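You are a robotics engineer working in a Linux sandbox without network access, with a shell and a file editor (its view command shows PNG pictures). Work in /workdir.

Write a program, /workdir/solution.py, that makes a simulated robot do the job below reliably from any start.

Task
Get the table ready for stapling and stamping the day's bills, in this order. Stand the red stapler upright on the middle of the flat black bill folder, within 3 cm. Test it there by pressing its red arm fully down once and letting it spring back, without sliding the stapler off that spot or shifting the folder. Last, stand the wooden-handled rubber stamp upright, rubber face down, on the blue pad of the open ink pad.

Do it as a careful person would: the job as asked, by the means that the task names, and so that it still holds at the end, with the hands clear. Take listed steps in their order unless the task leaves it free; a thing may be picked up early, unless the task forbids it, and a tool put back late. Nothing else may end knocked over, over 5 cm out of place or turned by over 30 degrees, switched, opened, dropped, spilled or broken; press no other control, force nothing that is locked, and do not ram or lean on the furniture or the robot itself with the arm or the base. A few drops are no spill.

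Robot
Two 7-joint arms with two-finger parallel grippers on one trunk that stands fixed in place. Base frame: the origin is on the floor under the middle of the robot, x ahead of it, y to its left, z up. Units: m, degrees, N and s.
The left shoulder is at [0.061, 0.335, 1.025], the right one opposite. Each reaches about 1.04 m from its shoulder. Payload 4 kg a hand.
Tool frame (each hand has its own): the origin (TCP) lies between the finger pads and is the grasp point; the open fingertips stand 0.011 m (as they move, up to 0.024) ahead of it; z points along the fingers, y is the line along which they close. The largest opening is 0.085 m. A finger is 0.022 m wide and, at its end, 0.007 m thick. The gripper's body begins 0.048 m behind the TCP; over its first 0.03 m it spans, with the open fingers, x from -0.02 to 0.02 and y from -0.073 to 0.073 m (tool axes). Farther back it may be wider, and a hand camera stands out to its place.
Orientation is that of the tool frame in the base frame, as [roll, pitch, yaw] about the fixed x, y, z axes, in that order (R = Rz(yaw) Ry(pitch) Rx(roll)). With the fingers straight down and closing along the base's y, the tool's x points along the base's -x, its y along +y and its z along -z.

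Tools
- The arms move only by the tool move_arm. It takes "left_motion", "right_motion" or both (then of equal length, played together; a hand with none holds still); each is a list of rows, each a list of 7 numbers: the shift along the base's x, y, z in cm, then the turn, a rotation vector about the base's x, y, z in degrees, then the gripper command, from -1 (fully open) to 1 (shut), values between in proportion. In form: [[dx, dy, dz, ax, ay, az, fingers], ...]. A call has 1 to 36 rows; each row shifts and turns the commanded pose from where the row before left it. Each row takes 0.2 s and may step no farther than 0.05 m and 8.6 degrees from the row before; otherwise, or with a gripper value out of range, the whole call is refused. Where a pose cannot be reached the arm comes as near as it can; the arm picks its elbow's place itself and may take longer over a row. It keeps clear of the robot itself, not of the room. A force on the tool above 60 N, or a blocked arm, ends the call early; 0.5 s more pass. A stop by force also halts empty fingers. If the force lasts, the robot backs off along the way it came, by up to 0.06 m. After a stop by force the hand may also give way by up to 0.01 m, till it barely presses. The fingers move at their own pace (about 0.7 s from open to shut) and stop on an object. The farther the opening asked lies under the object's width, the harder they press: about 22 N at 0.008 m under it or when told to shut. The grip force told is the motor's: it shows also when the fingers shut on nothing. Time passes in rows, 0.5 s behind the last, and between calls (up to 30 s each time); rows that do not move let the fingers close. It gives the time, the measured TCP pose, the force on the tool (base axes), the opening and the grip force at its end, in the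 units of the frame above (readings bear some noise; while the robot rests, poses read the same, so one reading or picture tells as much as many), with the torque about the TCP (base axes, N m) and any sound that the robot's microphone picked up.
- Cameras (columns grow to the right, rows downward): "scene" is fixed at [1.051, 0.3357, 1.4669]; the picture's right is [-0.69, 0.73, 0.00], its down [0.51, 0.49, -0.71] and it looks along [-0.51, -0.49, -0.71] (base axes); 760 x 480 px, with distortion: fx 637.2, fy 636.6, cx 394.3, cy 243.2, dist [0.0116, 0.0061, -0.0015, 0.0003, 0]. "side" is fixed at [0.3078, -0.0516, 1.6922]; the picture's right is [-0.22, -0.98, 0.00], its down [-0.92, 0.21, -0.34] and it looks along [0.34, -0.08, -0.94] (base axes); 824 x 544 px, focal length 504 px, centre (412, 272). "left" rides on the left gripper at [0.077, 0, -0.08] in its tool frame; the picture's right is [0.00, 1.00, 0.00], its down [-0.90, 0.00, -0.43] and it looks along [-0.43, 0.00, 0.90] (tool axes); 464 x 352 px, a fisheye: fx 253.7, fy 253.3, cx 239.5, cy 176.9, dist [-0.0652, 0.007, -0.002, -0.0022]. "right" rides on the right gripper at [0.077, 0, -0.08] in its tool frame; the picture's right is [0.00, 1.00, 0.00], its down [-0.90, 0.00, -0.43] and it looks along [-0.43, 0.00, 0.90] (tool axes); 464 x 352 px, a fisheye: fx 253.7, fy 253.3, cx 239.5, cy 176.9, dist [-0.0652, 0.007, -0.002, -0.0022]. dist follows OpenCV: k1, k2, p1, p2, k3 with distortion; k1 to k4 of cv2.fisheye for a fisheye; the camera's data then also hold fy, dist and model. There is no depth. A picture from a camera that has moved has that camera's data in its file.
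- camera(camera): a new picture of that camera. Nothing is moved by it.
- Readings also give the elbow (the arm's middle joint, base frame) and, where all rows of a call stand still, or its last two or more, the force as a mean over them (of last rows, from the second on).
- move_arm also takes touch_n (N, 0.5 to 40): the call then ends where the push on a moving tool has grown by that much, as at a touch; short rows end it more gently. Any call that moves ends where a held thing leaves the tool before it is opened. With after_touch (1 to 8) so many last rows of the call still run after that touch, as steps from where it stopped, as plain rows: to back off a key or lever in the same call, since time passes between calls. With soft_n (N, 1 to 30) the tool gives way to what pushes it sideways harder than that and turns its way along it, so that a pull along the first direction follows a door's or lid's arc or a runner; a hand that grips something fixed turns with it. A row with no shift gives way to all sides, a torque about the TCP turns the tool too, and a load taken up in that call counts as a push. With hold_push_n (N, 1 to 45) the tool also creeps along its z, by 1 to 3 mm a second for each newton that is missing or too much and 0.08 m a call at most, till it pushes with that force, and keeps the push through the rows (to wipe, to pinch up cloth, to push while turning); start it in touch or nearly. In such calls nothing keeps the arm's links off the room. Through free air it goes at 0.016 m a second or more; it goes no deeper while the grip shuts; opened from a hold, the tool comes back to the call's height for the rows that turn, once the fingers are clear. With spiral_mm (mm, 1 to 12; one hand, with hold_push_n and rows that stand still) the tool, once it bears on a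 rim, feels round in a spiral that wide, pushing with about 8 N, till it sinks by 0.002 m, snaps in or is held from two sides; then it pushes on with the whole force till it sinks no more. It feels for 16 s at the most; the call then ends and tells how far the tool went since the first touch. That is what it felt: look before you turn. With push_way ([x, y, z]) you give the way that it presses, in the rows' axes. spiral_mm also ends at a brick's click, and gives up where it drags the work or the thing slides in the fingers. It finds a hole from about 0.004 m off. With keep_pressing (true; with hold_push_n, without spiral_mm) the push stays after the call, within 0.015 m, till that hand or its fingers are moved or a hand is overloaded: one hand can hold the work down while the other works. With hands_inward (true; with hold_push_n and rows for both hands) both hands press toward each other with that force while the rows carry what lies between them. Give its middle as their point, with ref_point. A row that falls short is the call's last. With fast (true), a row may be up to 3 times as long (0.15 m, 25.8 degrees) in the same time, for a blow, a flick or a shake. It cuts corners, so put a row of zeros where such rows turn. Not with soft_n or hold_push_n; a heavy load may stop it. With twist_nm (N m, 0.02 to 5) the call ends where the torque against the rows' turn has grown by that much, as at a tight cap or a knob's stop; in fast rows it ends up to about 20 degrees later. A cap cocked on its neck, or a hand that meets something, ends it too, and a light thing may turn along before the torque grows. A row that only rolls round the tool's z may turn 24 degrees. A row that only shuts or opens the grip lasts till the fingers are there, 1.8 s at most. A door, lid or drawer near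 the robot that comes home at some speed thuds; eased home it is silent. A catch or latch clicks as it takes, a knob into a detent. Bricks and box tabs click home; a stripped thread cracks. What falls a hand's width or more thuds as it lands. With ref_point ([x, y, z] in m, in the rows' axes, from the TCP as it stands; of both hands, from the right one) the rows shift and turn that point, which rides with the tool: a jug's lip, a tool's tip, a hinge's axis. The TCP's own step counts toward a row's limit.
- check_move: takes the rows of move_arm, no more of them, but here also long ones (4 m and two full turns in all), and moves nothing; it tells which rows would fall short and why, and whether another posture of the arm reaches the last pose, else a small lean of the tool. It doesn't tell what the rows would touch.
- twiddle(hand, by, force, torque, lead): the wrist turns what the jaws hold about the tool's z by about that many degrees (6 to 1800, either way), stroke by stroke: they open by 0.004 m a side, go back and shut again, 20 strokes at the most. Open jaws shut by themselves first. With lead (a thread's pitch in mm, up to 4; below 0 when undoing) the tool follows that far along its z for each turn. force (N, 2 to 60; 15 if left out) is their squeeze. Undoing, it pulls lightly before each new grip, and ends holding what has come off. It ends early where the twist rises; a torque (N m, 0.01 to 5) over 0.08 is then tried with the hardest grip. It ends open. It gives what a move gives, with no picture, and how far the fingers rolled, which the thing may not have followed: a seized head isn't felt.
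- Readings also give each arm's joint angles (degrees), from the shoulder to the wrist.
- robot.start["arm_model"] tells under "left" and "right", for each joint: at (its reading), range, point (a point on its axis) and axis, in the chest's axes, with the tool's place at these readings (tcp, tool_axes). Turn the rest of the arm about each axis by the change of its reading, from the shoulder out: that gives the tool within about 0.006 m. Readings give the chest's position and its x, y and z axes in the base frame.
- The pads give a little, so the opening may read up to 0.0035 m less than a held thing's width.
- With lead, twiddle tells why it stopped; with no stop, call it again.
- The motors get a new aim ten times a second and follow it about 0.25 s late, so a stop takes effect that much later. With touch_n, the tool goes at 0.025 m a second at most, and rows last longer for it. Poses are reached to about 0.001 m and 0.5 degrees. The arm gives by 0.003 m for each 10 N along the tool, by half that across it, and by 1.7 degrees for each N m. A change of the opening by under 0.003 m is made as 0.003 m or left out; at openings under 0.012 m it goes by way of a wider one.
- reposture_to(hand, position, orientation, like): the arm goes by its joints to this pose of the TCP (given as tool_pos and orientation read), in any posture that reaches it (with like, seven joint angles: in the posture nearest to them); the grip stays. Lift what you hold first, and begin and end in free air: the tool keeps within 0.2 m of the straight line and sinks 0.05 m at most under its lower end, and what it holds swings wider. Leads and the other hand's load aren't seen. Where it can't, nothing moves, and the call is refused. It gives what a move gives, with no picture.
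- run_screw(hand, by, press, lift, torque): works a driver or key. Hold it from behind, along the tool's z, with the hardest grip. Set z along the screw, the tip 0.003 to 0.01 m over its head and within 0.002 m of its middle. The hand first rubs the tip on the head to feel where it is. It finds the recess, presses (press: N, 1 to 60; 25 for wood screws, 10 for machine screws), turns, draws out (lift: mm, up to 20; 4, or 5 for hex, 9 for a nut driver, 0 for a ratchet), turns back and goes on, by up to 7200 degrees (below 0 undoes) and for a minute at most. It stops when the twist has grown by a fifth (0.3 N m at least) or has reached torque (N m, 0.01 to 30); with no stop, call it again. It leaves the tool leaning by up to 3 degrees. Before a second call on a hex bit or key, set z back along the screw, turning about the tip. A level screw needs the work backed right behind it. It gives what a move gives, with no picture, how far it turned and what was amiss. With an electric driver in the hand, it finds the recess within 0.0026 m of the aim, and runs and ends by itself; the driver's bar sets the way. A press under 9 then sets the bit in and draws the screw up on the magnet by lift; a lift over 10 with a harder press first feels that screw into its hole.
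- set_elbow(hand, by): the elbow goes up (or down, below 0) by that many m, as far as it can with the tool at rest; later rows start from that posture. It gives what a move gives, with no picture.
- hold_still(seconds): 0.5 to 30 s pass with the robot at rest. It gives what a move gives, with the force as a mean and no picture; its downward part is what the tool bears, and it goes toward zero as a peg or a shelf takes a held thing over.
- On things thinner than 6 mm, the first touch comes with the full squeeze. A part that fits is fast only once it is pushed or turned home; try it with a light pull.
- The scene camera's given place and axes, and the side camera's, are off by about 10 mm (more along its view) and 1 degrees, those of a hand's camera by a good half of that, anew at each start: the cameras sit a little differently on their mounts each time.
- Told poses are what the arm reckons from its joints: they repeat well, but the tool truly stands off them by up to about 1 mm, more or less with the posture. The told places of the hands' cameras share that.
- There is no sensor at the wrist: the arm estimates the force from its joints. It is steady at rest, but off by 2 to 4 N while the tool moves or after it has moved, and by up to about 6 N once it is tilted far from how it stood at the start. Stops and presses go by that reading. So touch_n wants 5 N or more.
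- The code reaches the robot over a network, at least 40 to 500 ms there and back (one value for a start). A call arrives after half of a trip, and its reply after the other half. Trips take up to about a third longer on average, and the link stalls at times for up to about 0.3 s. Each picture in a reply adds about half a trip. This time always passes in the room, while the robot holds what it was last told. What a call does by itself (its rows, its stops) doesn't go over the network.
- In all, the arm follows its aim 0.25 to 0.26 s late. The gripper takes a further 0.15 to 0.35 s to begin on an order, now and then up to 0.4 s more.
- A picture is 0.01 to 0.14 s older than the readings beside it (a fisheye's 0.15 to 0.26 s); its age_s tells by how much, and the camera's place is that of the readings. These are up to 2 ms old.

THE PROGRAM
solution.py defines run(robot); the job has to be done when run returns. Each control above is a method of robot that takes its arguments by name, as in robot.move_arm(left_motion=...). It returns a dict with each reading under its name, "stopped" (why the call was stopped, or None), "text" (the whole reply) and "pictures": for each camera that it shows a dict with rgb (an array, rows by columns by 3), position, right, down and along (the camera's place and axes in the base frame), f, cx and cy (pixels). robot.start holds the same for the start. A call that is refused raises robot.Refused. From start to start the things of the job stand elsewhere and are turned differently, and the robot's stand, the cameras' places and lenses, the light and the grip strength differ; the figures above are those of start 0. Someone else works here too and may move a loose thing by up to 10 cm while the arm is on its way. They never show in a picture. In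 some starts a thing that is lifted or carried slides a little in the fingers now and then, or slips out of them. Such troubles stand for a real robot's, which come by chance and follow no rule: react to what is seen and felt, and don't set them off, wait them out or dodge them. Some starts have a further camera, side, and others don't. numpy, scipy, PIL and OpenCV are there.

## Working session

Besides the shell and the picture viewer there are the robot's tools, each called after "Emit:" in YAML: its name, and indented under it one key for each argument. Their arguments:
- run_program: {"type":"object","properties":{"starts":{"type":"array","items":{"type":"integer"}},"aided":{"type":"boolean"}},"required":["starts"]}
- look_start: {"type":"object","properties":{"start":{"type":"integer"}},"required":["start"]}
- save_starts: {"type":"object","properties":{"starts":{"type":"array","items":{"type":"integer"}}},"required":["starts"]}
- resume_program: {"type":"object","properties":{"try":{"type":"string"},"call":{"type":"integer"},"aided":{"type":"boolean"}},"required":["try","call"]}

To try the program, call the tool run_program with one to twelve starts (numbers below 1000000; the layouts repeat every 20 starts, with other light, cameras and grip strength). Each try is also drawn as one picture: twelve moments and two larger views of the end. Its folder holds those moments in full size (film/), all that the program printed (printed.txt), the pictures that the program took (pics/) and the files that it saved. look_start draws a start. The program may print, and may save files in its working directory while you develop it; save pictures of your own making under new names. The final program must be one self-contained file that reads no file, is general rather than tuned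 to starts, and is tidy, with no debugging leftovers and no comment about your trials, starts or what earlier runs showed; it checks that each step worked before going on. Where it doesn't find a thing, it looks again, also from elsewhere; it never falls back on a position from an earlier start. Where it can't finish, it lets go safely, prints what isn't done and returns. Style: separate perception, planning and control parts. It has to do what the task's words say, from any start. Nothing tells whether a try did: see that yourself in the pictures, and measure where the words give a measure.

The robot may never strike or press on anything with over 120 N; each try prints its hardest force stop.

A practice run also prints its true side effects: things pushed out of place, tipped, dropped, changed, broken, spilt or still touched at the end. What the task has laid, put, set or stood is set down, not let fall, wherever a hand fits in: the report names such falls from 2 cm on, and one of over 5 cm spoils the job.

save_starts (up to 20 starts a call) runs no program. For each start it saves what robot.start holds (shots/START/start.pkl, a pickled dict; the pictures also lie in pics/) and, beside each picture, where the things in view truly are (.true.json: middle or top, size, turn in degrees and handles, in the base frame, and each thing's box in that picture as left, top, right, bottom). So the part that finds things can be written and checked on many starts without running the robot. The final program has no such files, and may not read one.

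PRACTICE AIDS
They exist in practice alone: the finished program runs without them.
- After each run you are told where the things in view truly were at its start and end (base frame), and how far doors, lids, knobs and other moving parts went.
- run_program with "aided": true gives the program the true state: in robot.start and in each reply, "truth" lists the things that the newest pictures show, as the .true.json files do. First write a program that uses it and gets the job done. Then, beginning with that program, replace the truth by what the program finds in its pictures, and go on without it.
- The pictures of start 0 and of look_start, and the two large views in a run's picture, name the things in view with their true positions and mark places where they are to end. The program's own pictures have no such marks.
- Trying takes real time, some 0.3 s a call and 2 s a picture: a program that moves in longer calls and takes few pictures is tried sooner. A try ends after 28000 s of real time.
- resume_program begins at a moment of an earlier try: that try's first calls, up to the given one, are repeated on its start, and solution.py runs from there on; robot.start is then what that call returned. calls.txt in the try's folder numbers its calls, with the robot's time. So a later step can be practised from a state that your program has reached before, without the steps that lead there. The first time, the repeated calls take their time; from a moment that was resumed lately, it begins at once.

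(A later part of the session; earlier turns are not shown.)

```bash
cd /workdir && ls -la . src dev runs && wc -l src/*.py && cat build.sh && cat src/a_geometry.py src/b_shapes.py
```

```text
.:
total 124
drwxr-xr-x  9 agent agent  4096 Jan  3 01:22 .
drwxr-xr-x 22 root  root   4096 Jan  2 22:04 ..
-rwxr-xr-x  1 agent agent    53 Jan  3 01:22 build.sh
drwxr-xr-x  2 agent agent  4096 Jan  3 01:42 dev
-rw-r--r--  1 agent agent  1627 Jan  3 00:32 explib.py
-rw-r--r--  1 agent agent 69359 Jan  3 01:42 lib.py
-rw-r--r--  1 agent agent   599 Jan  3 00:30 mont.py
drwxr-xr-x  2 agent agent  4096 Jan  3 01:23 my
drwxr-xr-x  2 agent agent  4096 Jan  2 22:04 pics
drwxr-xr-x  4 agent agent  4096 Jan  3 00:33 runs
drwxr-xr-x 62 agent agent  4096 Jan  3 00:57 shots
-rw-r--r--  1 agent agent  3458 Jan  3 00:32 solution.py
drwxr-xr-x  2 agent agent  4096 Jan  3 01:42 src
drwxr-xr-x  3 agent agent  4096 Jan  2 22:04 start0
-rw-r--r--  1 agent agent   600 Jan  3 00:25 tab.py

dev:
total 40
drwxr-xr-x 2 agent agent 4096 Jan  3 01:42 .
drwxr-xr-x 9 agent agent 4096 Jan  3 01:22 ..
-rw-r--r-- 1 agent agent 1514 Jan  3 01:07 colours.py
-rw-r--r-- 1 agent agent  339 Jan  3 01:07 common.py
-rw-r--r-- 1 agent agent 1656 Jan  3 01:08 iktest.py
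-rw-r--r-- 1 agent agent 6810 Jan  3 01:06 shape.py
-rw-r--r-- 1 agent agent 1136 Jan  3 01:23 show_false.py
-rw-r--r-- 1 agent agent 1970 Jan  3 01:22 test_detect.py
-rw-r--r-- 1 agent agent  904 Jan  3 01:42 test_survey.py

runs:
total 16
drwxr-xr-x 4 agent agent 4096 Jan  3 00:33 .
drwxr-xr-x 9 agent agent 4096 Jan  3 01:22 ..
drwxr-xr-x 4 agent agent 4096 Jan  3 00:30 002_start2
drwxr-xr-x 4 agent agent 4096 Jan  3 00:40 003_start17

src:
total 92
drwxr-xr-x 2 agent agent  4096 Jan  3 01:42 .
drwxr-xr-x 9 agent agent  4096 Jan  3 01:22 ..
-rw-r--r-- 1 agent agent  3321 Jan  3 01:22 a_geometry.py
-rw-r--r-- 1 agent agent  5233 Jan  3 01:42 b_shapes.py
-rw-r--r-- 1 agent agent 20775 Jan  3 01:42 c_perception.py
-rw-r--r-- 1 agent agent 20754 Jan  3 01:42 d_planning.py
-rw-r--r-- 1 agent agent  5538 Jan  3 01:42 e_control.py
-rw-r--r-- 1 agent agent 13738 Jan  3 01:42 f_job.py
  106 src/a_geometry.py
  120 src/b_shapes.py
  398 src/c_perception.py
  394 src/d_planning.py
  121 src/e_control.py
  295 src/f_job.py
 1434 total
#!/bin/bash
cd /workdir; cat src/*.py > ${1:-lib.py}
"""Get a table ready for stapling and stamping bills.

The stapler is stood on the middle of the bill folder and pressed once, then the
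rubber stamp is stood on the blue ink pad.

The file has five parts: geometry, the shapes of the things, perception, planning
and control, followed by the job itself.  Lengths are in metres, angles in degrees
unless a name says otherwise, and a pose is a 4 x 4 matrix in the base frame.
"""
from dataclasses import dataclass, field
from itertools import product
from typing import Callable

import cv2
import numpy as np
from scipy import ndimage
from scipy.optimize import least_squares
from scipy.spatial.transform import Rotation


# =============================================================================
# Geometry
# =============================================================================

def shift(x=0.0, y=0.0, z=0.0):
    pose = np.eye(4)
    pose[:3, 3] = x, y, z
    return pose


def spin(rotvec):
    """Pose that turns by a rotation vector given in radians."""
    pose = np.eye(4)
    pose[:3, :3] = cv2.Rodrigues(np.asarray(rotvec, float))[0]
    return pose


def turn(axis, degrees):
    return spin(np.eye(3)["xyz".index(axis)] * np.radians(degrees))


def rotvec_between(start, end):
    """Rotation vector (radians, base axes) that turns one pose into another."""
    return Rotation.from_matrix(end[:3, :3] @ start[:3, :3].T).as_rotvec()


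def turned_about(pose, rotation, point):
    return shift(*point) @ rotation @ shift(*-np.asarray(point)) @ pose


def apply(pose, points):
    return np.asarray(points) @ pose[:3, :3].T + pose[:3, 3]


def unit(vectors):
    return vectors / (np.linalg.norm(vectors, axis=-1, keepdims=True) + 1e-12)


def heading(pose):
    """Direction of the pose's x axis, seen from above."""
    return np.degrees(np.arctan2(pose[1, 0], pose[0, 0]))


def wrap(degrees, period=360.0):
    return (degrees + period / 2) % period - period / 2


def apart(first, second):
    """Level distance between two poses."""
    return float(np.linalg.norm(first[:2, 3] - second[:2, 3]))


@dataclass
class Box:
    """A cuboid, with the pose of its middle and its half sizes."""
    pose: np.ndarray
    half: np.ndarray

    @classmethod
    def spanning(cls, xs, ys, zs):
        ends = np.array([xs, ys, zs], float)
        return cls(shift(*ends.mean(axis=1)), np.ptp(ends, axis=1) / 2)

    def moved(self, pose):
        return Box(pose @ self.pose, self.half)

    def corners(self):
        return apply(self.pose, np.array(list(product((-1, 1), repeat=3))) * self.half)

    def local(self, points):
        return (points - self.pose[:3, 3]) @ self.pose[:3, :3]

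    def distance(self, points):
        """Signed distance of points from the surface."""
        beyond = np.abs(self.local(points)) - self.half
        return np.linalg.norm(np.maximum(beyond, 0), axis=-1) + np.minimum(beyond.max(axis=-1), 0)

    def hides(self, eye, points):
        """Whether the box lies between the eye and each point."""
        start = self.local(eye)
        way = self.local(points) - start + 1e-12
        near, far = (-self.half - start) / way, (self.half - start) / way
        enter, leave = np.minimum(near, far).max(axis=-1), np.maximum(near, far).min(axis=-1)
        return (enter < leave) & (enter < 0.98) & (leave > 0)


# =============================================================================
# The things: shapes and colours.  Each has its origin under its middle.
# =============================================================================

TABLE_HEIGHT = 0.75
WORK_AREA = Box.spanning((0.15, 1.15), (-0.65, 0.65), (TABLE_HEIGHT, TABLE_HEIGHT))

FOLDER_THICKNESS = 0.012
PAD_HEIGHT = 0.014
STAPLER_WIDTH = 0.038
STAPLER_HINGE = np.array([-0.059, 0.0, 0.024])
STAPLER_PRESS_SPOT = np.array([0.050, 0.0, 0.057])
STAPLER_STROKE = 9.0
KNOB_MIDDLE = np.array([0.0, 0.0, 0.060])
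KNOB_WIDTH = 0.032


def redness(r, g, b):
    return (r - g - np.abs(g - b) - 25) / 55


def blueness(r, g, b):
    return (b - (r + g) / 2 - 25) / 45


def woodiness(r, g, b):
    warmth = np.log((r + 10) / (b + 10))
    hue = (g - b) / np.maximum(r - b, 5)
    orange = np.clip((hue - 0.18) / 0.17, 0, 1) * np.clip((1.0 - hue) / 0.15, 0, 1) * np.clip((r - 35) / 30, 0, 1)
    return (warmth * orange - 0.27) / 0.40


def blackness(r, g, b):
    return np.log(150 / (np.maximum(r, g) + 2 * np.maximum(r - b - 10, 0) + 10)) / 0.8


def leafiness(r, g, b):
    return ndimage.gaussian_filter((np.minimum(g - b, 3 * (g - r)) / (g + 25) - 0.08) / 0.25, 1.5)


def tin_greenness(r, g, b):
    return (np.minimum(g - r, 2 * (b - r) + 12) / (g + 20) - 0.04) / 0.14 * np.clip((g - b + 2) / 6, 0, 1)


def lathed(profile, sides=20):
    """Vertices of a round body from (radius, height) pairs."""
    around = np.linspace(0, 2 * np.pi, sides, endpoint=False)
    return np.array([(r * np.cos(a), r * np.sin(a), z) for r, z in profile for a in around])


def arched(sections):
    """Vertices of a shell from (x, half width, lower edge, crest) cross-sections."""
    over = np.linspace(0, np.pi, 11)
    across, up = np.sign(np.cos(over)) * np.abs(np.cos(over)) ** 0.39, np.abs(np.sin(over)) ** 0.39
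    return np.array([(x, half * y, low + (top - low) * z) for x, half, low, top in sections for y, z in zip(across, up)])


@dataclass(eq=False)
class Kind:
    name: str
    colour: Callable        # picture channels -> about 1 on the thing, 0 beside it
    parts: list             # vertices of the convex parts that have this colour
    bulk: list              # boxes that enclose the whole thing
    grain: float            # cell size for searching it
    period: float           # the turn about z after which it looks the same
    fallen: list = field(default_factory=list)      # ways it can lie when tipped over
    crisp: bool = True      # whether its outline is sharp enough to be traced


STAPLER = Kind(
    "stapler", redness,
    parts=[arched([(-0.0718, 0.0101, 0.0264, 0.0386), (-0.0678, 0.0163, 0.0284, 0.0403),
                   (-0.0518, 0.0170, 0.0310, 0.0442), (-0.0268, 0.0176, 0.0362, 0.0502),
                   (-0.0018, 0.0177, 0.0402, 0.0547), (0.0231, 0.0177, 0.0428, 0.0572),
                   (0.0481, 0.0170, 0.0449, 0.0569), (0.0601, 0.0158, 0.0454, 0.0566),
                   (0.0661, 0.0116, 0.0430, 0.0550), (0.0691, 0.0055, 0.0425, 0.0523)])],
    bulk=[Box.spanning((-0.075, 0.075), (-0.019, 0.019), (0, 0.057))],
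    grain=0.003, period=360,
    fallen=[shift(z=0.019) @ turn("x", side * 92) @ shift(z=-0.02) for side in (1, -1)])
STAMP = Kind(
    "stamp", woodiness,
    parts=[Box.spanning((-0.0305, 0.0305), (-0.0146, 0.0146), (0.003, 0.0145)).corners(),
           lathed([(0.008, 0.014), (0.0073, 0.036)]),
           lathed([(0.007, 0.034), (0.0133, 0.050), (0.0158, 0.056), (0.0157, 0.062),
                   (0.0138, 0.068), (0.0080, 0.073), (0.0020, 0.0758)])],
    bulk=[Box.spanning((-0.031, 0.031), (-0.016, 0.016), (0, 0.018)),
          Box.spanning((-0.015, 0.015), (-0.015, 0.015), (0.018, 0.078))],
    grain=0.002, period=180,
    fallen=[shift(z=0.016) @ turn("x", side * 90) @ shift(z=-0.03) for side in (1, -1)])
FOLDER = Kind(
    "bill folder", blackness,
    parts=[Box.spanning((-0.0797, 0.0797), (-0.118, 0.118), (0, FOLDER_THICKNESS)).corners()],
    bulk=[Box.spanning((-0.08, 0.08), (-0.12, 0.12), (0, FOLDER_THICKNESS))],
    grain=0.005, period=180)
PAD = Kind(
    "ink pad", blueness,
    parts=[Box.spanning((-0.05, 0.05), (-0.031, 0.031), (0.0125, 0.013)).corners()],
    bulk=[Box.spanning((-0.055, 0.055), (-0.108, 0.108), (0, 0.012)),      # the lid may lie on either side
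          Box.spanning((-0.055, 0.055), (-0.036, 0.036), (0, 0.016))],
    grain=0.003, period=180)
TREE = Kind(
    "potted tree", leafiness,
    parts=[lathed([(0.075 * np.cos(a), 0.21 + 0.075 * np.sin(a)) for a in np.linspace(-1.4, 1.4, 7)], 12)],
    bulk=[Box.spanning((-0.085, 0.085), (-0.06, 0.06), (0, 0.3)).moved(turn("z", a)) for a in (0, 90)],
    grain=0.006, period=10, crisp=False)
DISPENSER = Kind(
    "napkin dispenser", tin_greenness,
    parts=[Box.spanning((-0.047, 0.047), (-0.04, 0.04), (0.115, 0.135)).corners()],
    bulk=[Box.spanning((-0.06, 0.06), (-0.06, 0.06), (0, 0.145))],
    grain=0.004, period=180, crisp=False)

JOB_KINDS = (STAPLER, FOLDER, STAMP, PAD)
KINDS = JOB_KINDS + (TREE, DISPENSER)


def fingertip_reach(opening):
    """How far the fingertips stand ahead of the TCP."""
    return np.interp(opening, (0, 0.02, 0.04, 0.06, 0.085), (0.0245, 0.0242, 0.0225, 0.019, 0.011))
```

```bash
cd /workdir && cat src/c_perception.py
```

```text
# =============================================================================
# Perception
# =============================================================================

class View:
    """One picture and its camera.  `mount` holds the camera's offset and tilt on its mount."""

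    def __init__(self, picture, mount=None, tool=None, opening=0.085):
        self.rgb = cv2.GaussianBlur(np.asarray(picture["rgb"], np.float32), (0, 0), 0.6)
        self.told_place = np.asarray(picture["position"], float)
        self.told_axes = Rotation.from_matrix([picture["right"], picture["down"], picture["along"]]).as_matrix()
        self.focal = np.array([picture["f"], picture.get("fy", picture["f"])], float)
        self.centre = np.array([picture["cx"], picture["cy"]], float)
        self.distortion = np.r_[np.asarray(picture.get("dist", ()), float), np.zeros(5)][:5]
        self.fisheye = picture.get("model") == "fisheye"
        self.mount = np.zeros(6) if mount is None else mount
        self.tool = tool
        self.gripper = [] if tool is None else [box.moved(tool) for box in self._gripper_boxes(opening)]
        self._colours = {}

    @staticmethod
    def _gripper_boxes(opening):
        inner, tip = opening / 2 - 0.003, fingertip_reach(opening) + 0.005
        boxes = [Box.spanning((-0.035, 0.035), (-0.05, 0.05), (-0.12, -0.052))]
        for side in (1, -1):
            boxes.append(Box.spanning((-0.014, 0.014), (side * inner, side * (inner + 0.016)), (-0.03, tip)))
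            boxes.append(Box.spanning((-0.022, 0.022), (side * inner * 0.7, side * 0.08), (-0.08, tip - 0.038)))
        return boxes

    @property
    def eye(self):
        return self.told_place + self.mount[:3] @ self.told_axes

    def colour(self, kind):
        if kind not in self._colours:
            self._colours[kind] = kind.colour(*self.rgb.transpose(2, 0, 1)).astype(np.float32)
        return self._colours[kind]

    def _rays(self, points):
        return (points - self.eye) @ self.told_axes.T @ spin(self.mount[3:])[:3, :3]

    def project(self, points):
        ray, k = self._rays(points), self.distortion
        if self.fisheye:
            off_axis = np.minimum(np.arctan2(np.hypot(ray[..., 0], ray[..., 1]), ray[..., 2]), 1.4)
            radius = off_axis * np.polyval([*k[3::-1], 1], off_axis ** 2)
            return unit(ray[..., :2]) * radius[..., None] * self.focal + self.centre
        x, y = (np.clip(ray[..., i] / np.maximum(ray[..., 2], 1e-3), -2, 2) for i in (0, 1))
        r2 = x * x + y * y
        gain = np.polyval([k[4], k[1], k[0], 1], r2)
        return np.stack([x * gain + 2 * k[2] * x * y + k[3] * (r2 + 2 * x * x),
                         y * gain + 2 * k[3] * x * y + k[2] * (r2 + 2 * y * y)], axis=-1) * self.focal + self.centre

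    def sees(self, points, blockers=()):
        """Whether each point lies in the picture, with neither the gripper nor a blocker before it."""
        pixels = self.project(points)
        seen = ((pixels > 3) & (pixels < np.array(self.rgb.shape[1::-1]) - 4)).all(axis=-1)
        if self.fisheye:
            seen &= np.linalg.norm(pixels - self.centre, axis=-1) < 0.95 * self.focal[0]
        for box in (*self.gripper, *blockers):
            seen[seen] = ~box.hides(self.eye, points[seen])
        return seen

    def sample(self, kind, pixels):
        pixels = pixels.astype(np.float32)
        return cv2.remap(self.colour(kind), pixels[..., 0], pixels[..., 1], cv2.INTER_LINEAR,
                         borderMode=cv2.BORDER_REPLICATE)


@dataclass(eq=False)
class Thing:
    """A thing at a place, with how well the picture bears that out."""
    kind: Kind
    pose: np.ndarray
    fit: float = 0.0        # share of its visible outline that lies on an edge of its colour
    shown: float = 0.0      # share of its outline that is visible
    match: float = 0.0      # how well its colour fills the outline and no more, up to 1
    views: list = field(default_factory=list)       # hand pictures that show it at this place

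    @property
    def upright(self):
        return self.pose[2, 2] > np.cos(np.radians(20))

    def boxes(self):
        return [box.moved(self.pose) for box in self.kind.bulk]


def outline(view, kind, pose, samples=140):
    """Points on a thing's silhouette (in its own frame) and their outward directions in the picture."""
    parts = [apply(pose, part) - view.eye for part in kind.parts]
    ahead = unit(unit(np.concatenate(parts)).mean(axis=0))
    across = unit(np.cross(ahead, np.eye(3)[np.argmin(np.abs(ahead))]))
    plane = np.array([across, np.cross(ahead, across)])

    def flat(rays):
        return rays @ plane.T / np.maximum(rays @ ahead, 1e-3)[:, None]

    rims = [part[cv2.convexHull(flat(part).astype(np.float32), returnPoints=False)[:, 0]] for part in parts]
    rims = [np.vstack([rim, rim[:1]]) for rim in rims]
    lengths = [np.linalg.norm(np.diff(rim, axis=0), axis=1) for rim in rims]
    normals = [unit(np.diff(flat(rim), axis=0)) @ [[0, -1], [1, 0]] for rim in rims]
    spacing = sum(length.sum() for length in lengths) / samples
    points, outward = [], []
    for i, (rim, length) in enumerate(zip(rims, lengths)):
        ends = np.r_[0, np.cumsum(length)]
        along = np.arange(spacing / 2, ends[-1], spacing)
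        edge = np.searchsorted(ends, along) - 1
        rays = rim[edge] + ((along - ends[edge]) / length[edge])[:, None] * (rim[edge + 1] - rim[edge])
        free = np.ones(len(rays), bool)
        for j in set(range(len(rims))) - {i}:
            free &= (((flat(rays)[:, None] - flat(rims[j])[:-1]) * normals[j]).sum(axis=-1) > 0).any(axis=1)
        points.append(rays[free] + view.eye)
        outward.append(normals[i][edge][free] @ plane)
    points, outward = np.concatenate(points), np.concatenate(outward)
    return apply(np.linalg.inv(pose), points), unit(view.project(points + 1e-4 * outward) - view.project(points))


@dataclass
class Edges:
    """Where the edges of a thing's colour lie along its expected outline."""
    view: View
    points: np.ndarray      # in the thing's frame
    pixels: np.ndarray
    normals: np.ndarray
    fit: float
    shown: float

    def errors(self, pose):
        return ((self.view.project(apply(pose, self.points)) - self.pixels) * self.normals).sum(axis=1)


def trace_edges(view, kind, pose, reach, blockers=()):
    """Look for the edge of the thing's colour within `reach` metres of its outline."""
    points, normals = outline(view, kind, pose)
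    placed = apply(pose, points)
    seen = view.sees(placed, blockers)
    if seen.sum() < 12:
        return Edges(view, points[:0], normals[:0], normals[:0], 0.0, 0.0)
    points, normals, placed = points[seen], normals[seen], placed[seen]
    per_metre = view.focal[0] / np.median(np.linalg.norm(placed - view.eye, axis=1))
    span = max(reach * per_metre, 2.5)
    steps = np.arange(-span - 3, span + 3, 0.25)
    expected = view.project(placed)
    profiles = view.sample(kind, expected[:, None] + steps[:, None] * normals[:, None])
    drop = -ndimage.gaussian_filter1d(profiles, 3.5, axis=1, order=1) * 4
    peaks = (drop >= np.roll(drop, 1, axis=1)) & (drop >= np.roll(drop, -1, axis=1)) & (np.abs(steps) <= span)
    drop = np.where(peaks, drop * (1 - 0.4 * (steps / span) ** 2), 0)
    found, offset = drop.max(axis=1) > 0.05, steps[drop.argmax(axis=1)]
    fit = np.mean(found * np.exp(-0.5 * (offset / (0.7 + 0.0004 * per_metre)) ** 2))
    pixels = expected + offset[:, None] * normals
    return Edges(view, points[found], pixels[found], normals[found], float(fit), float(seen.mean()))


def softened(errors, scale):
    """Errors rescaled so that least squares pays little heed to those far above `scale`."""
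    return np.sign(errors) * scale * np.sqrt(np.log1p((errors / scale) ** 2))


def slid(pose, change):
    """A pose slid level by change[:2] and turned about the vertical by change[2] radians."""
    return shift(*change[:2]) @ turned_about(pose, spin([0, 0, change[2]]), pose[:3, 3])


def settle(view, thing, blockers=(), move=slid, spread=(0.03, 0.03, 0.5), reaches=(0.009, 0.006, 0.003, 0.002)):
    """Fit a thing's outline to the picture.  It may move by `move`, each way by about `spread`."""
    spread, change = np.asarray(spread), np.zeros(len(spread))
    for reach in reaches:
        edges = trace_edges(view, thing.kind, move(thing.pose, change), reach, blockers)
        if len(edges.points) < 12:
            break
        change = least_squares(
            lambda c: np.r_[softened(edges.errors(move(thing.pose, c)), 350 * reach), c / spread],
            change, x_scale=spread, max_nfev=6).x
    pose = move(thing.pose, change)
    edges = trace_edges(view, thing.kind, pose, 0.002, blockers)
    return Thing(thing.kind, pose, edges.fit, edges.shown, thing.match)


class TopView:
    """How much a level patch at a kind's height has that kind's colour: -1 to 1, and 0 where hidden."""

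    def __init__(self, view, kind, area, level, blockers):
        self.view, self.kind, self.level = view, kind, level
        vertices = np.concatenate(kind.parts)
        self.size = np.ptp(vertices, axis=0)
        self.height = level + (vertices[:, 2].min() + vertices[:, 2].max()) / 2
        self.border = int(1.5 * self.size.max() / kind.grain)
        self.origin = area.pose[:2, 3] - area.half[:2] - self.border * kind.grain
        counts = (2 * area.half[:2] / kind.grain).astype(int) + 2 * self.border + 1
        cells = np.moveaxis(np.indices(counts), 0, -1) * kind.grain + self.origin
        points = np.dstack([cells, np.full(counts, self.height)])
        colour = 2 * np.clip(view.sample(kind, view.project(points)), 0, 1) - 1
        self.seen = view.sees(points, blockers)
        self.colour = (colour * self.seen).astype(np.float32)

    def blobs(self, count):
        """Places of the strongest patches of about the kind's size."""
        width = self.size[:2].min() / self.kind.grain
        colour = (self.colour + 1) * self.seen
        blob = cv2.GaussianBlur(colour, (0, 0), 0.3 * width) - 0.7 * cv2.GaussianBlur(colour, (0, 0), 0.9 * width)
        peaks = (blob == ndimage.maximum_filter(blob, int(width) + 1)) & (blob > 0.15)
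        cells = np.argwhere(peaks[self.border:-self.border, self.border:-self.border]) + self.border
        return cells[np.argsort(-blob[tuple(cells.T)])[:count]] * self.kind.grain + self.origin

    def best_shift(self, pose, reach, rest):
        """Slide a silhouette to where the colour fills it best.  Gives the match and the pose there."""
        grain, eye = self.kind.grain, self.view.eye
        shadows = []
        for part in self.kind.parts:
            rays = apply(pose @ rest, part) - eye
            shadow = eye[:2] + rays[:, :2] * (self.height - eye[2]) / np.minimum(rays[:, 2:], -0.02)
            shadows.append((shadow - self.origin) / grain)
        rim, slack = 5, int(reach / grain)
        low = np.concatenate(shadows).min(axis=0).astype(int) - rim
        high = np.concatenate(shadows).max(axis=0).astype(int) + rim + 2
        if (low < slack).any() or (high + slack > self.colour.shape).any():
            return -1.0, pose
        inside = np.zeros(high - low, np.uint8)
        for shadow in shadows:
            cv2.fillConvexPoly(inside, cv2.convexHull(np.int32((shadow - low)[:, ::-1] * 16)), 1, shift=4)
        ring = cv2.dilate(inside, np.ones((3, 3)), iterations=rim - 1) - inside
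        pattern = (inside / inside.sum() - ring / ring.sum()).astype(np.float32) / 2
        patch = self.colour[low[0] - slack:high[0] + slack, low[1] - slack:high[1] + slack]
        scores = cv2.matchTemplate(patch, pattern, cv2.TM_CCORR)
        best = np.array(np.unravel_index(scores.argmax(), scores.shape))
        return float(scores.max()), shift(*(best - slack) * grain) @ pose

    def guesses(self, rests):
        """The likeliest poses for each patch of colour, way of resting and half turn."""
        for place, rest in product(self.blobs(5), rests):
            for first in np.arange(0, self.kind.period, 180):
                yaws = np.arange(first, min(first + 180, self.kind.period), 10)
                pose = shift(*place, self.level)
                for reach in (0.4 * self.size.max(), 0.15 * self.size.max()):
                    tries = [self.best_shift(shift(*pose[:3, 3]) @ turn("z", yaw), reach, rest) for yaw in yaws]
                    match, pose = max(tries, key=lambda attempt: attempt[0])
                    if match < 0.15:
                        break
                else:
                    yield Thing(self.kind, pose @ rest, match=match)


def merit(thing):
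    return thing.match + thing.fit * min(1.0, 0.4 + thing.shown)


def nudged(pose, change, pivot):
    """A pose shifted by change[:3] and turned about a point by the rotation vector change[3:]."""
    return shift(*change[:3]) @ turned_about(pose, spin(change[3:]), pivot)


def calibrate(mount, things, tool_views):
    """Adjust a hand camera's mount so that its pictures of the same resting things agree."""
    seen = [(thing, [view for view in thing.views if view in tool_views]) for thing in things]
    seen = [(thing, views) for thing, views in seen if views]
    spread = np.r_[[0.004] * 3, [0.007] * 3, [0.03, 0.03, 0.3] * len(seen)]
    change = np.r_[mount, np.zeros(3 * len(seen))]

    def poses(values):
        return [slid(thing.pose, part) for (thing, _), part in zip(seen, values[6:].reshape(-1, 3))]

    for reach in (0.012, 0.006, 0.003, 0.002):
        traced = [[trace_edges(view, thing.kind, pose, reach) for view in views]
                  for (thing, views), pose in zip(seen, poses(change))]

        def errors(values):
            mount[:] = values[:6]
            found = [edges.errors(pose) for group, pose in zip(traced, poses(values)) for edges in group]
            return np.r_[0.3 * softened(np.concatenate(found), 300 * reach), values / spread]

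        change = least_squares(errors, change, x_scale=spread, max_nfev=5).x
        mount[:] = change[:6]
    for (thing, _), pose in zip(seen, poses(change)):
        thing.pose = pose


class Scene:
    """What is known of the things on the table and of the hand cameras' mounts."""

    def __init__(self):
        self.things = {}
        self.mounts = {side: np.zeros(6) for side in ("left", "right")}
        self._looks = {side: [] for side in self.mounts}
        self._placings = []

    def boxes(self, without=()):
        return [box for kind, thing in self.things.items() if kind not in without for box in thing.boxes()]

    def level_under(self, kind, point):
        """Height of what a thing of this kind would rest on at a point."""
        for base, height in ((FOLDER, FOLDER_THICKNESS), (PAD, PAD_HEIGHT)):
            if kind in (STAPLER, STAMP) and base in self.things:
                top = self.things[base].boxes()[-1]
                if (np.abs(top.local(point)) < top.half)[:2].all():
                    return TABLE_HEIGHT + height
        return TABLE_HEIGHT

    def search(self, view, kind, area=WORK_AREA, tipped=False):
        """The places within an area where a picture may show a kind of thing, best first."""
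        blockers = self.boxes(without=(kind, FOLDER, PAD, TREE))
        rests = [np.eye(4)] + (kind.fallen if tipped else [])
        level = self.level_under(kind, area.pose[:3, 3]) if area is not WORK_AREA else TABLE_HEIGHT
        top_view = TopView(view, kind, area, level, blockers)
        guesses = sorted(top_view.guesses(rests), key=lambda guess: -guess.match)
        if not kind.crisp:
            return guesses
        guesses = [guess for guess in guesses[:10] if guess.match > guesses[0].match - 0.25]
        for guess in guesses:
            ray = np.r_[guess.pose[:2, 3], top_view.height] - view.eye
            guess.pose = shift(*ray * (self.level_under(kind, guess.pose[:3, 3]) - level) / ray[2]) @ guess.pose
        return sorted((settle(view, guess, blockers) for guess in guesses), key=merit, reverse=True)

    def survey(self, views, kinds, tipped=False):
        """Find things anywhere on the table, trusting places on which several pictures agree."""
        for kind in kinds:
            self.things.pop(kind, None)
            found = [[thing for thing in self.search(view, kind, tipped=tipped) if self._has_room(thing)]
                     for view in views]
            doubt = 0.9 if kind.crisp else 0.2
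            best_vote = 0.35 if kind.crisp else 0.15
            for candidate in (thing for things in found for thing in things):
                near = [[thing for thing in things if apart(thing.pose, candidate.pose) < 0.06] for things in found]
                voters = [things[0] for things in near if things and merit(things[0]) > doubt]
                weights = np.array([merit(thing) - doubt for thing in voters])
                if weights.sum() > best_vote:
                    best_vote, pose = weights.sum(), voters[weights.argmax()].pose.copy()
                    pose[:2, 3] = np.average([thing.pose[:2, 3] for thing in voters], axis=0, weights=weights)
                    self.things[kind] = Thing(kind, pose)

    def _has_room(self, thing):
        tall = [other for other in self.things.values() if not other.kind.crisp]
        return all(apart(thing.pose, other.pose) > 0.06 for other in tall)

    def is_calibrated(self, side):
        """Whether this hand has seen the same thing from well different sides."""
        for thing in self._placings:
            headings = [heading(view.tool) for view in thing.views if view in self._looks[side]]
            if any(abs(wrap(first - second)) > 60 for first, second in product(headings, headings)):
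                return True
        return False

    def update(self, view, side, skip=(), tipped=()):
        """Take in a hand's picture.  Gives the kinds that it shows at or near their known places."""
        trusted = self.is_calibrated(side)
        seen = [kind for kind in KINDS if kind in self.things and kind not in skip
                and self._refind(view, kind, trusted, kind in tipped)]
        if not skip:
            self._looks[side] = self._looks[side][:4] + self._looks[side][4:][-3:] + [view]
            calibrate(self.mounts[side], self._placings, self._looks[side])
            for thing in (self.things[kind] for kind in seen if kind.crisp):
                fresh = settle(view, thing, self.boxes(without=(thing.kind, FOLDER, PAD, TREE)), reaches=(0.004, 0.002))
                thing.pose, thing.fit, thing.shown = fresh.pose, fresh.fit, fresh.shown
        return seen

    def _refind(self, view, kind, trusted, tipped):
        known = self.things[kind]
        if trace_edges(view, kind, known.pose, 0.002).shown < (0.25 if kind.crisp else 0.7):
            return False
        area = Box(shift(*known.pose[:3, 3]), np.array([0.13, 0.13, 0]))
        found = [thing for thing in self.search(view, kind, area, tipped or not known.upright) if self._credible(thing)]
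        if not found:
            return False
        thing = found[0]
        if kind.period == 180 and thing.upright and abs(wrap(heading(thing.pose) - heading(known.pose))) > 90:
            thing.pose = thing.pose @ turn("z", 180)
        moved = apart(thing.pose, known.pose) > (0.006 if trusted else 0.025)
        turned = np.degrees(np.linalg.norm(rotvec_between(known.pose, thing.pose))) > 7
        if known in self._placings and not (moved or turned):
            known.pose, known.fit, known.shown, known.match = thing.pose, thing.fit, thing.shown, thing.match
            thing = known
        elif kind.crisp:
            self._placings.append(thing)
        if thing.shown > 0.5:
            thing.views.append(view)
        self.things[kind] = thing
        return True

    def _credible(self, thing):
        if not thing.kind.crisp:
            return thing.match > 0.6
        return thing.shown > 0.25 and thing.match > 0.2 and thing.fit > 0.3 and merit(thing) > 0.6 + 0.3 * thing.shown

    def find_in_hand(self, view, kind, expected):
        """Where a held thing is now, given that it may have slid and swung between the pads."""
        pivot, closing_axis = view.tool[:3, 3], view.tool[:3, 1]
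        spread = (0.004, 0.004, 0.006, 0.12, 0.12, 0.12)
        best = None
        for sunk, swing in product((0, 0.01), (0, -15, 15, -30, 30)):
            start = nudged(expected, np.r_[0, 0, -sunk, np.radians(swing) * closing_axis], pivot)
            thing = settle(view, Thing(kind, start), move=lambda pose, change: nudged(pose, change, pivot),
                           spread=spread, reaches=(0.008, 0.006, 0.004, 0.002, 0.001))
            if best is None or thing.fit > best.fit + 0.03:
                best = thing
            if best.fit > 0.7:
                break
        return best
```

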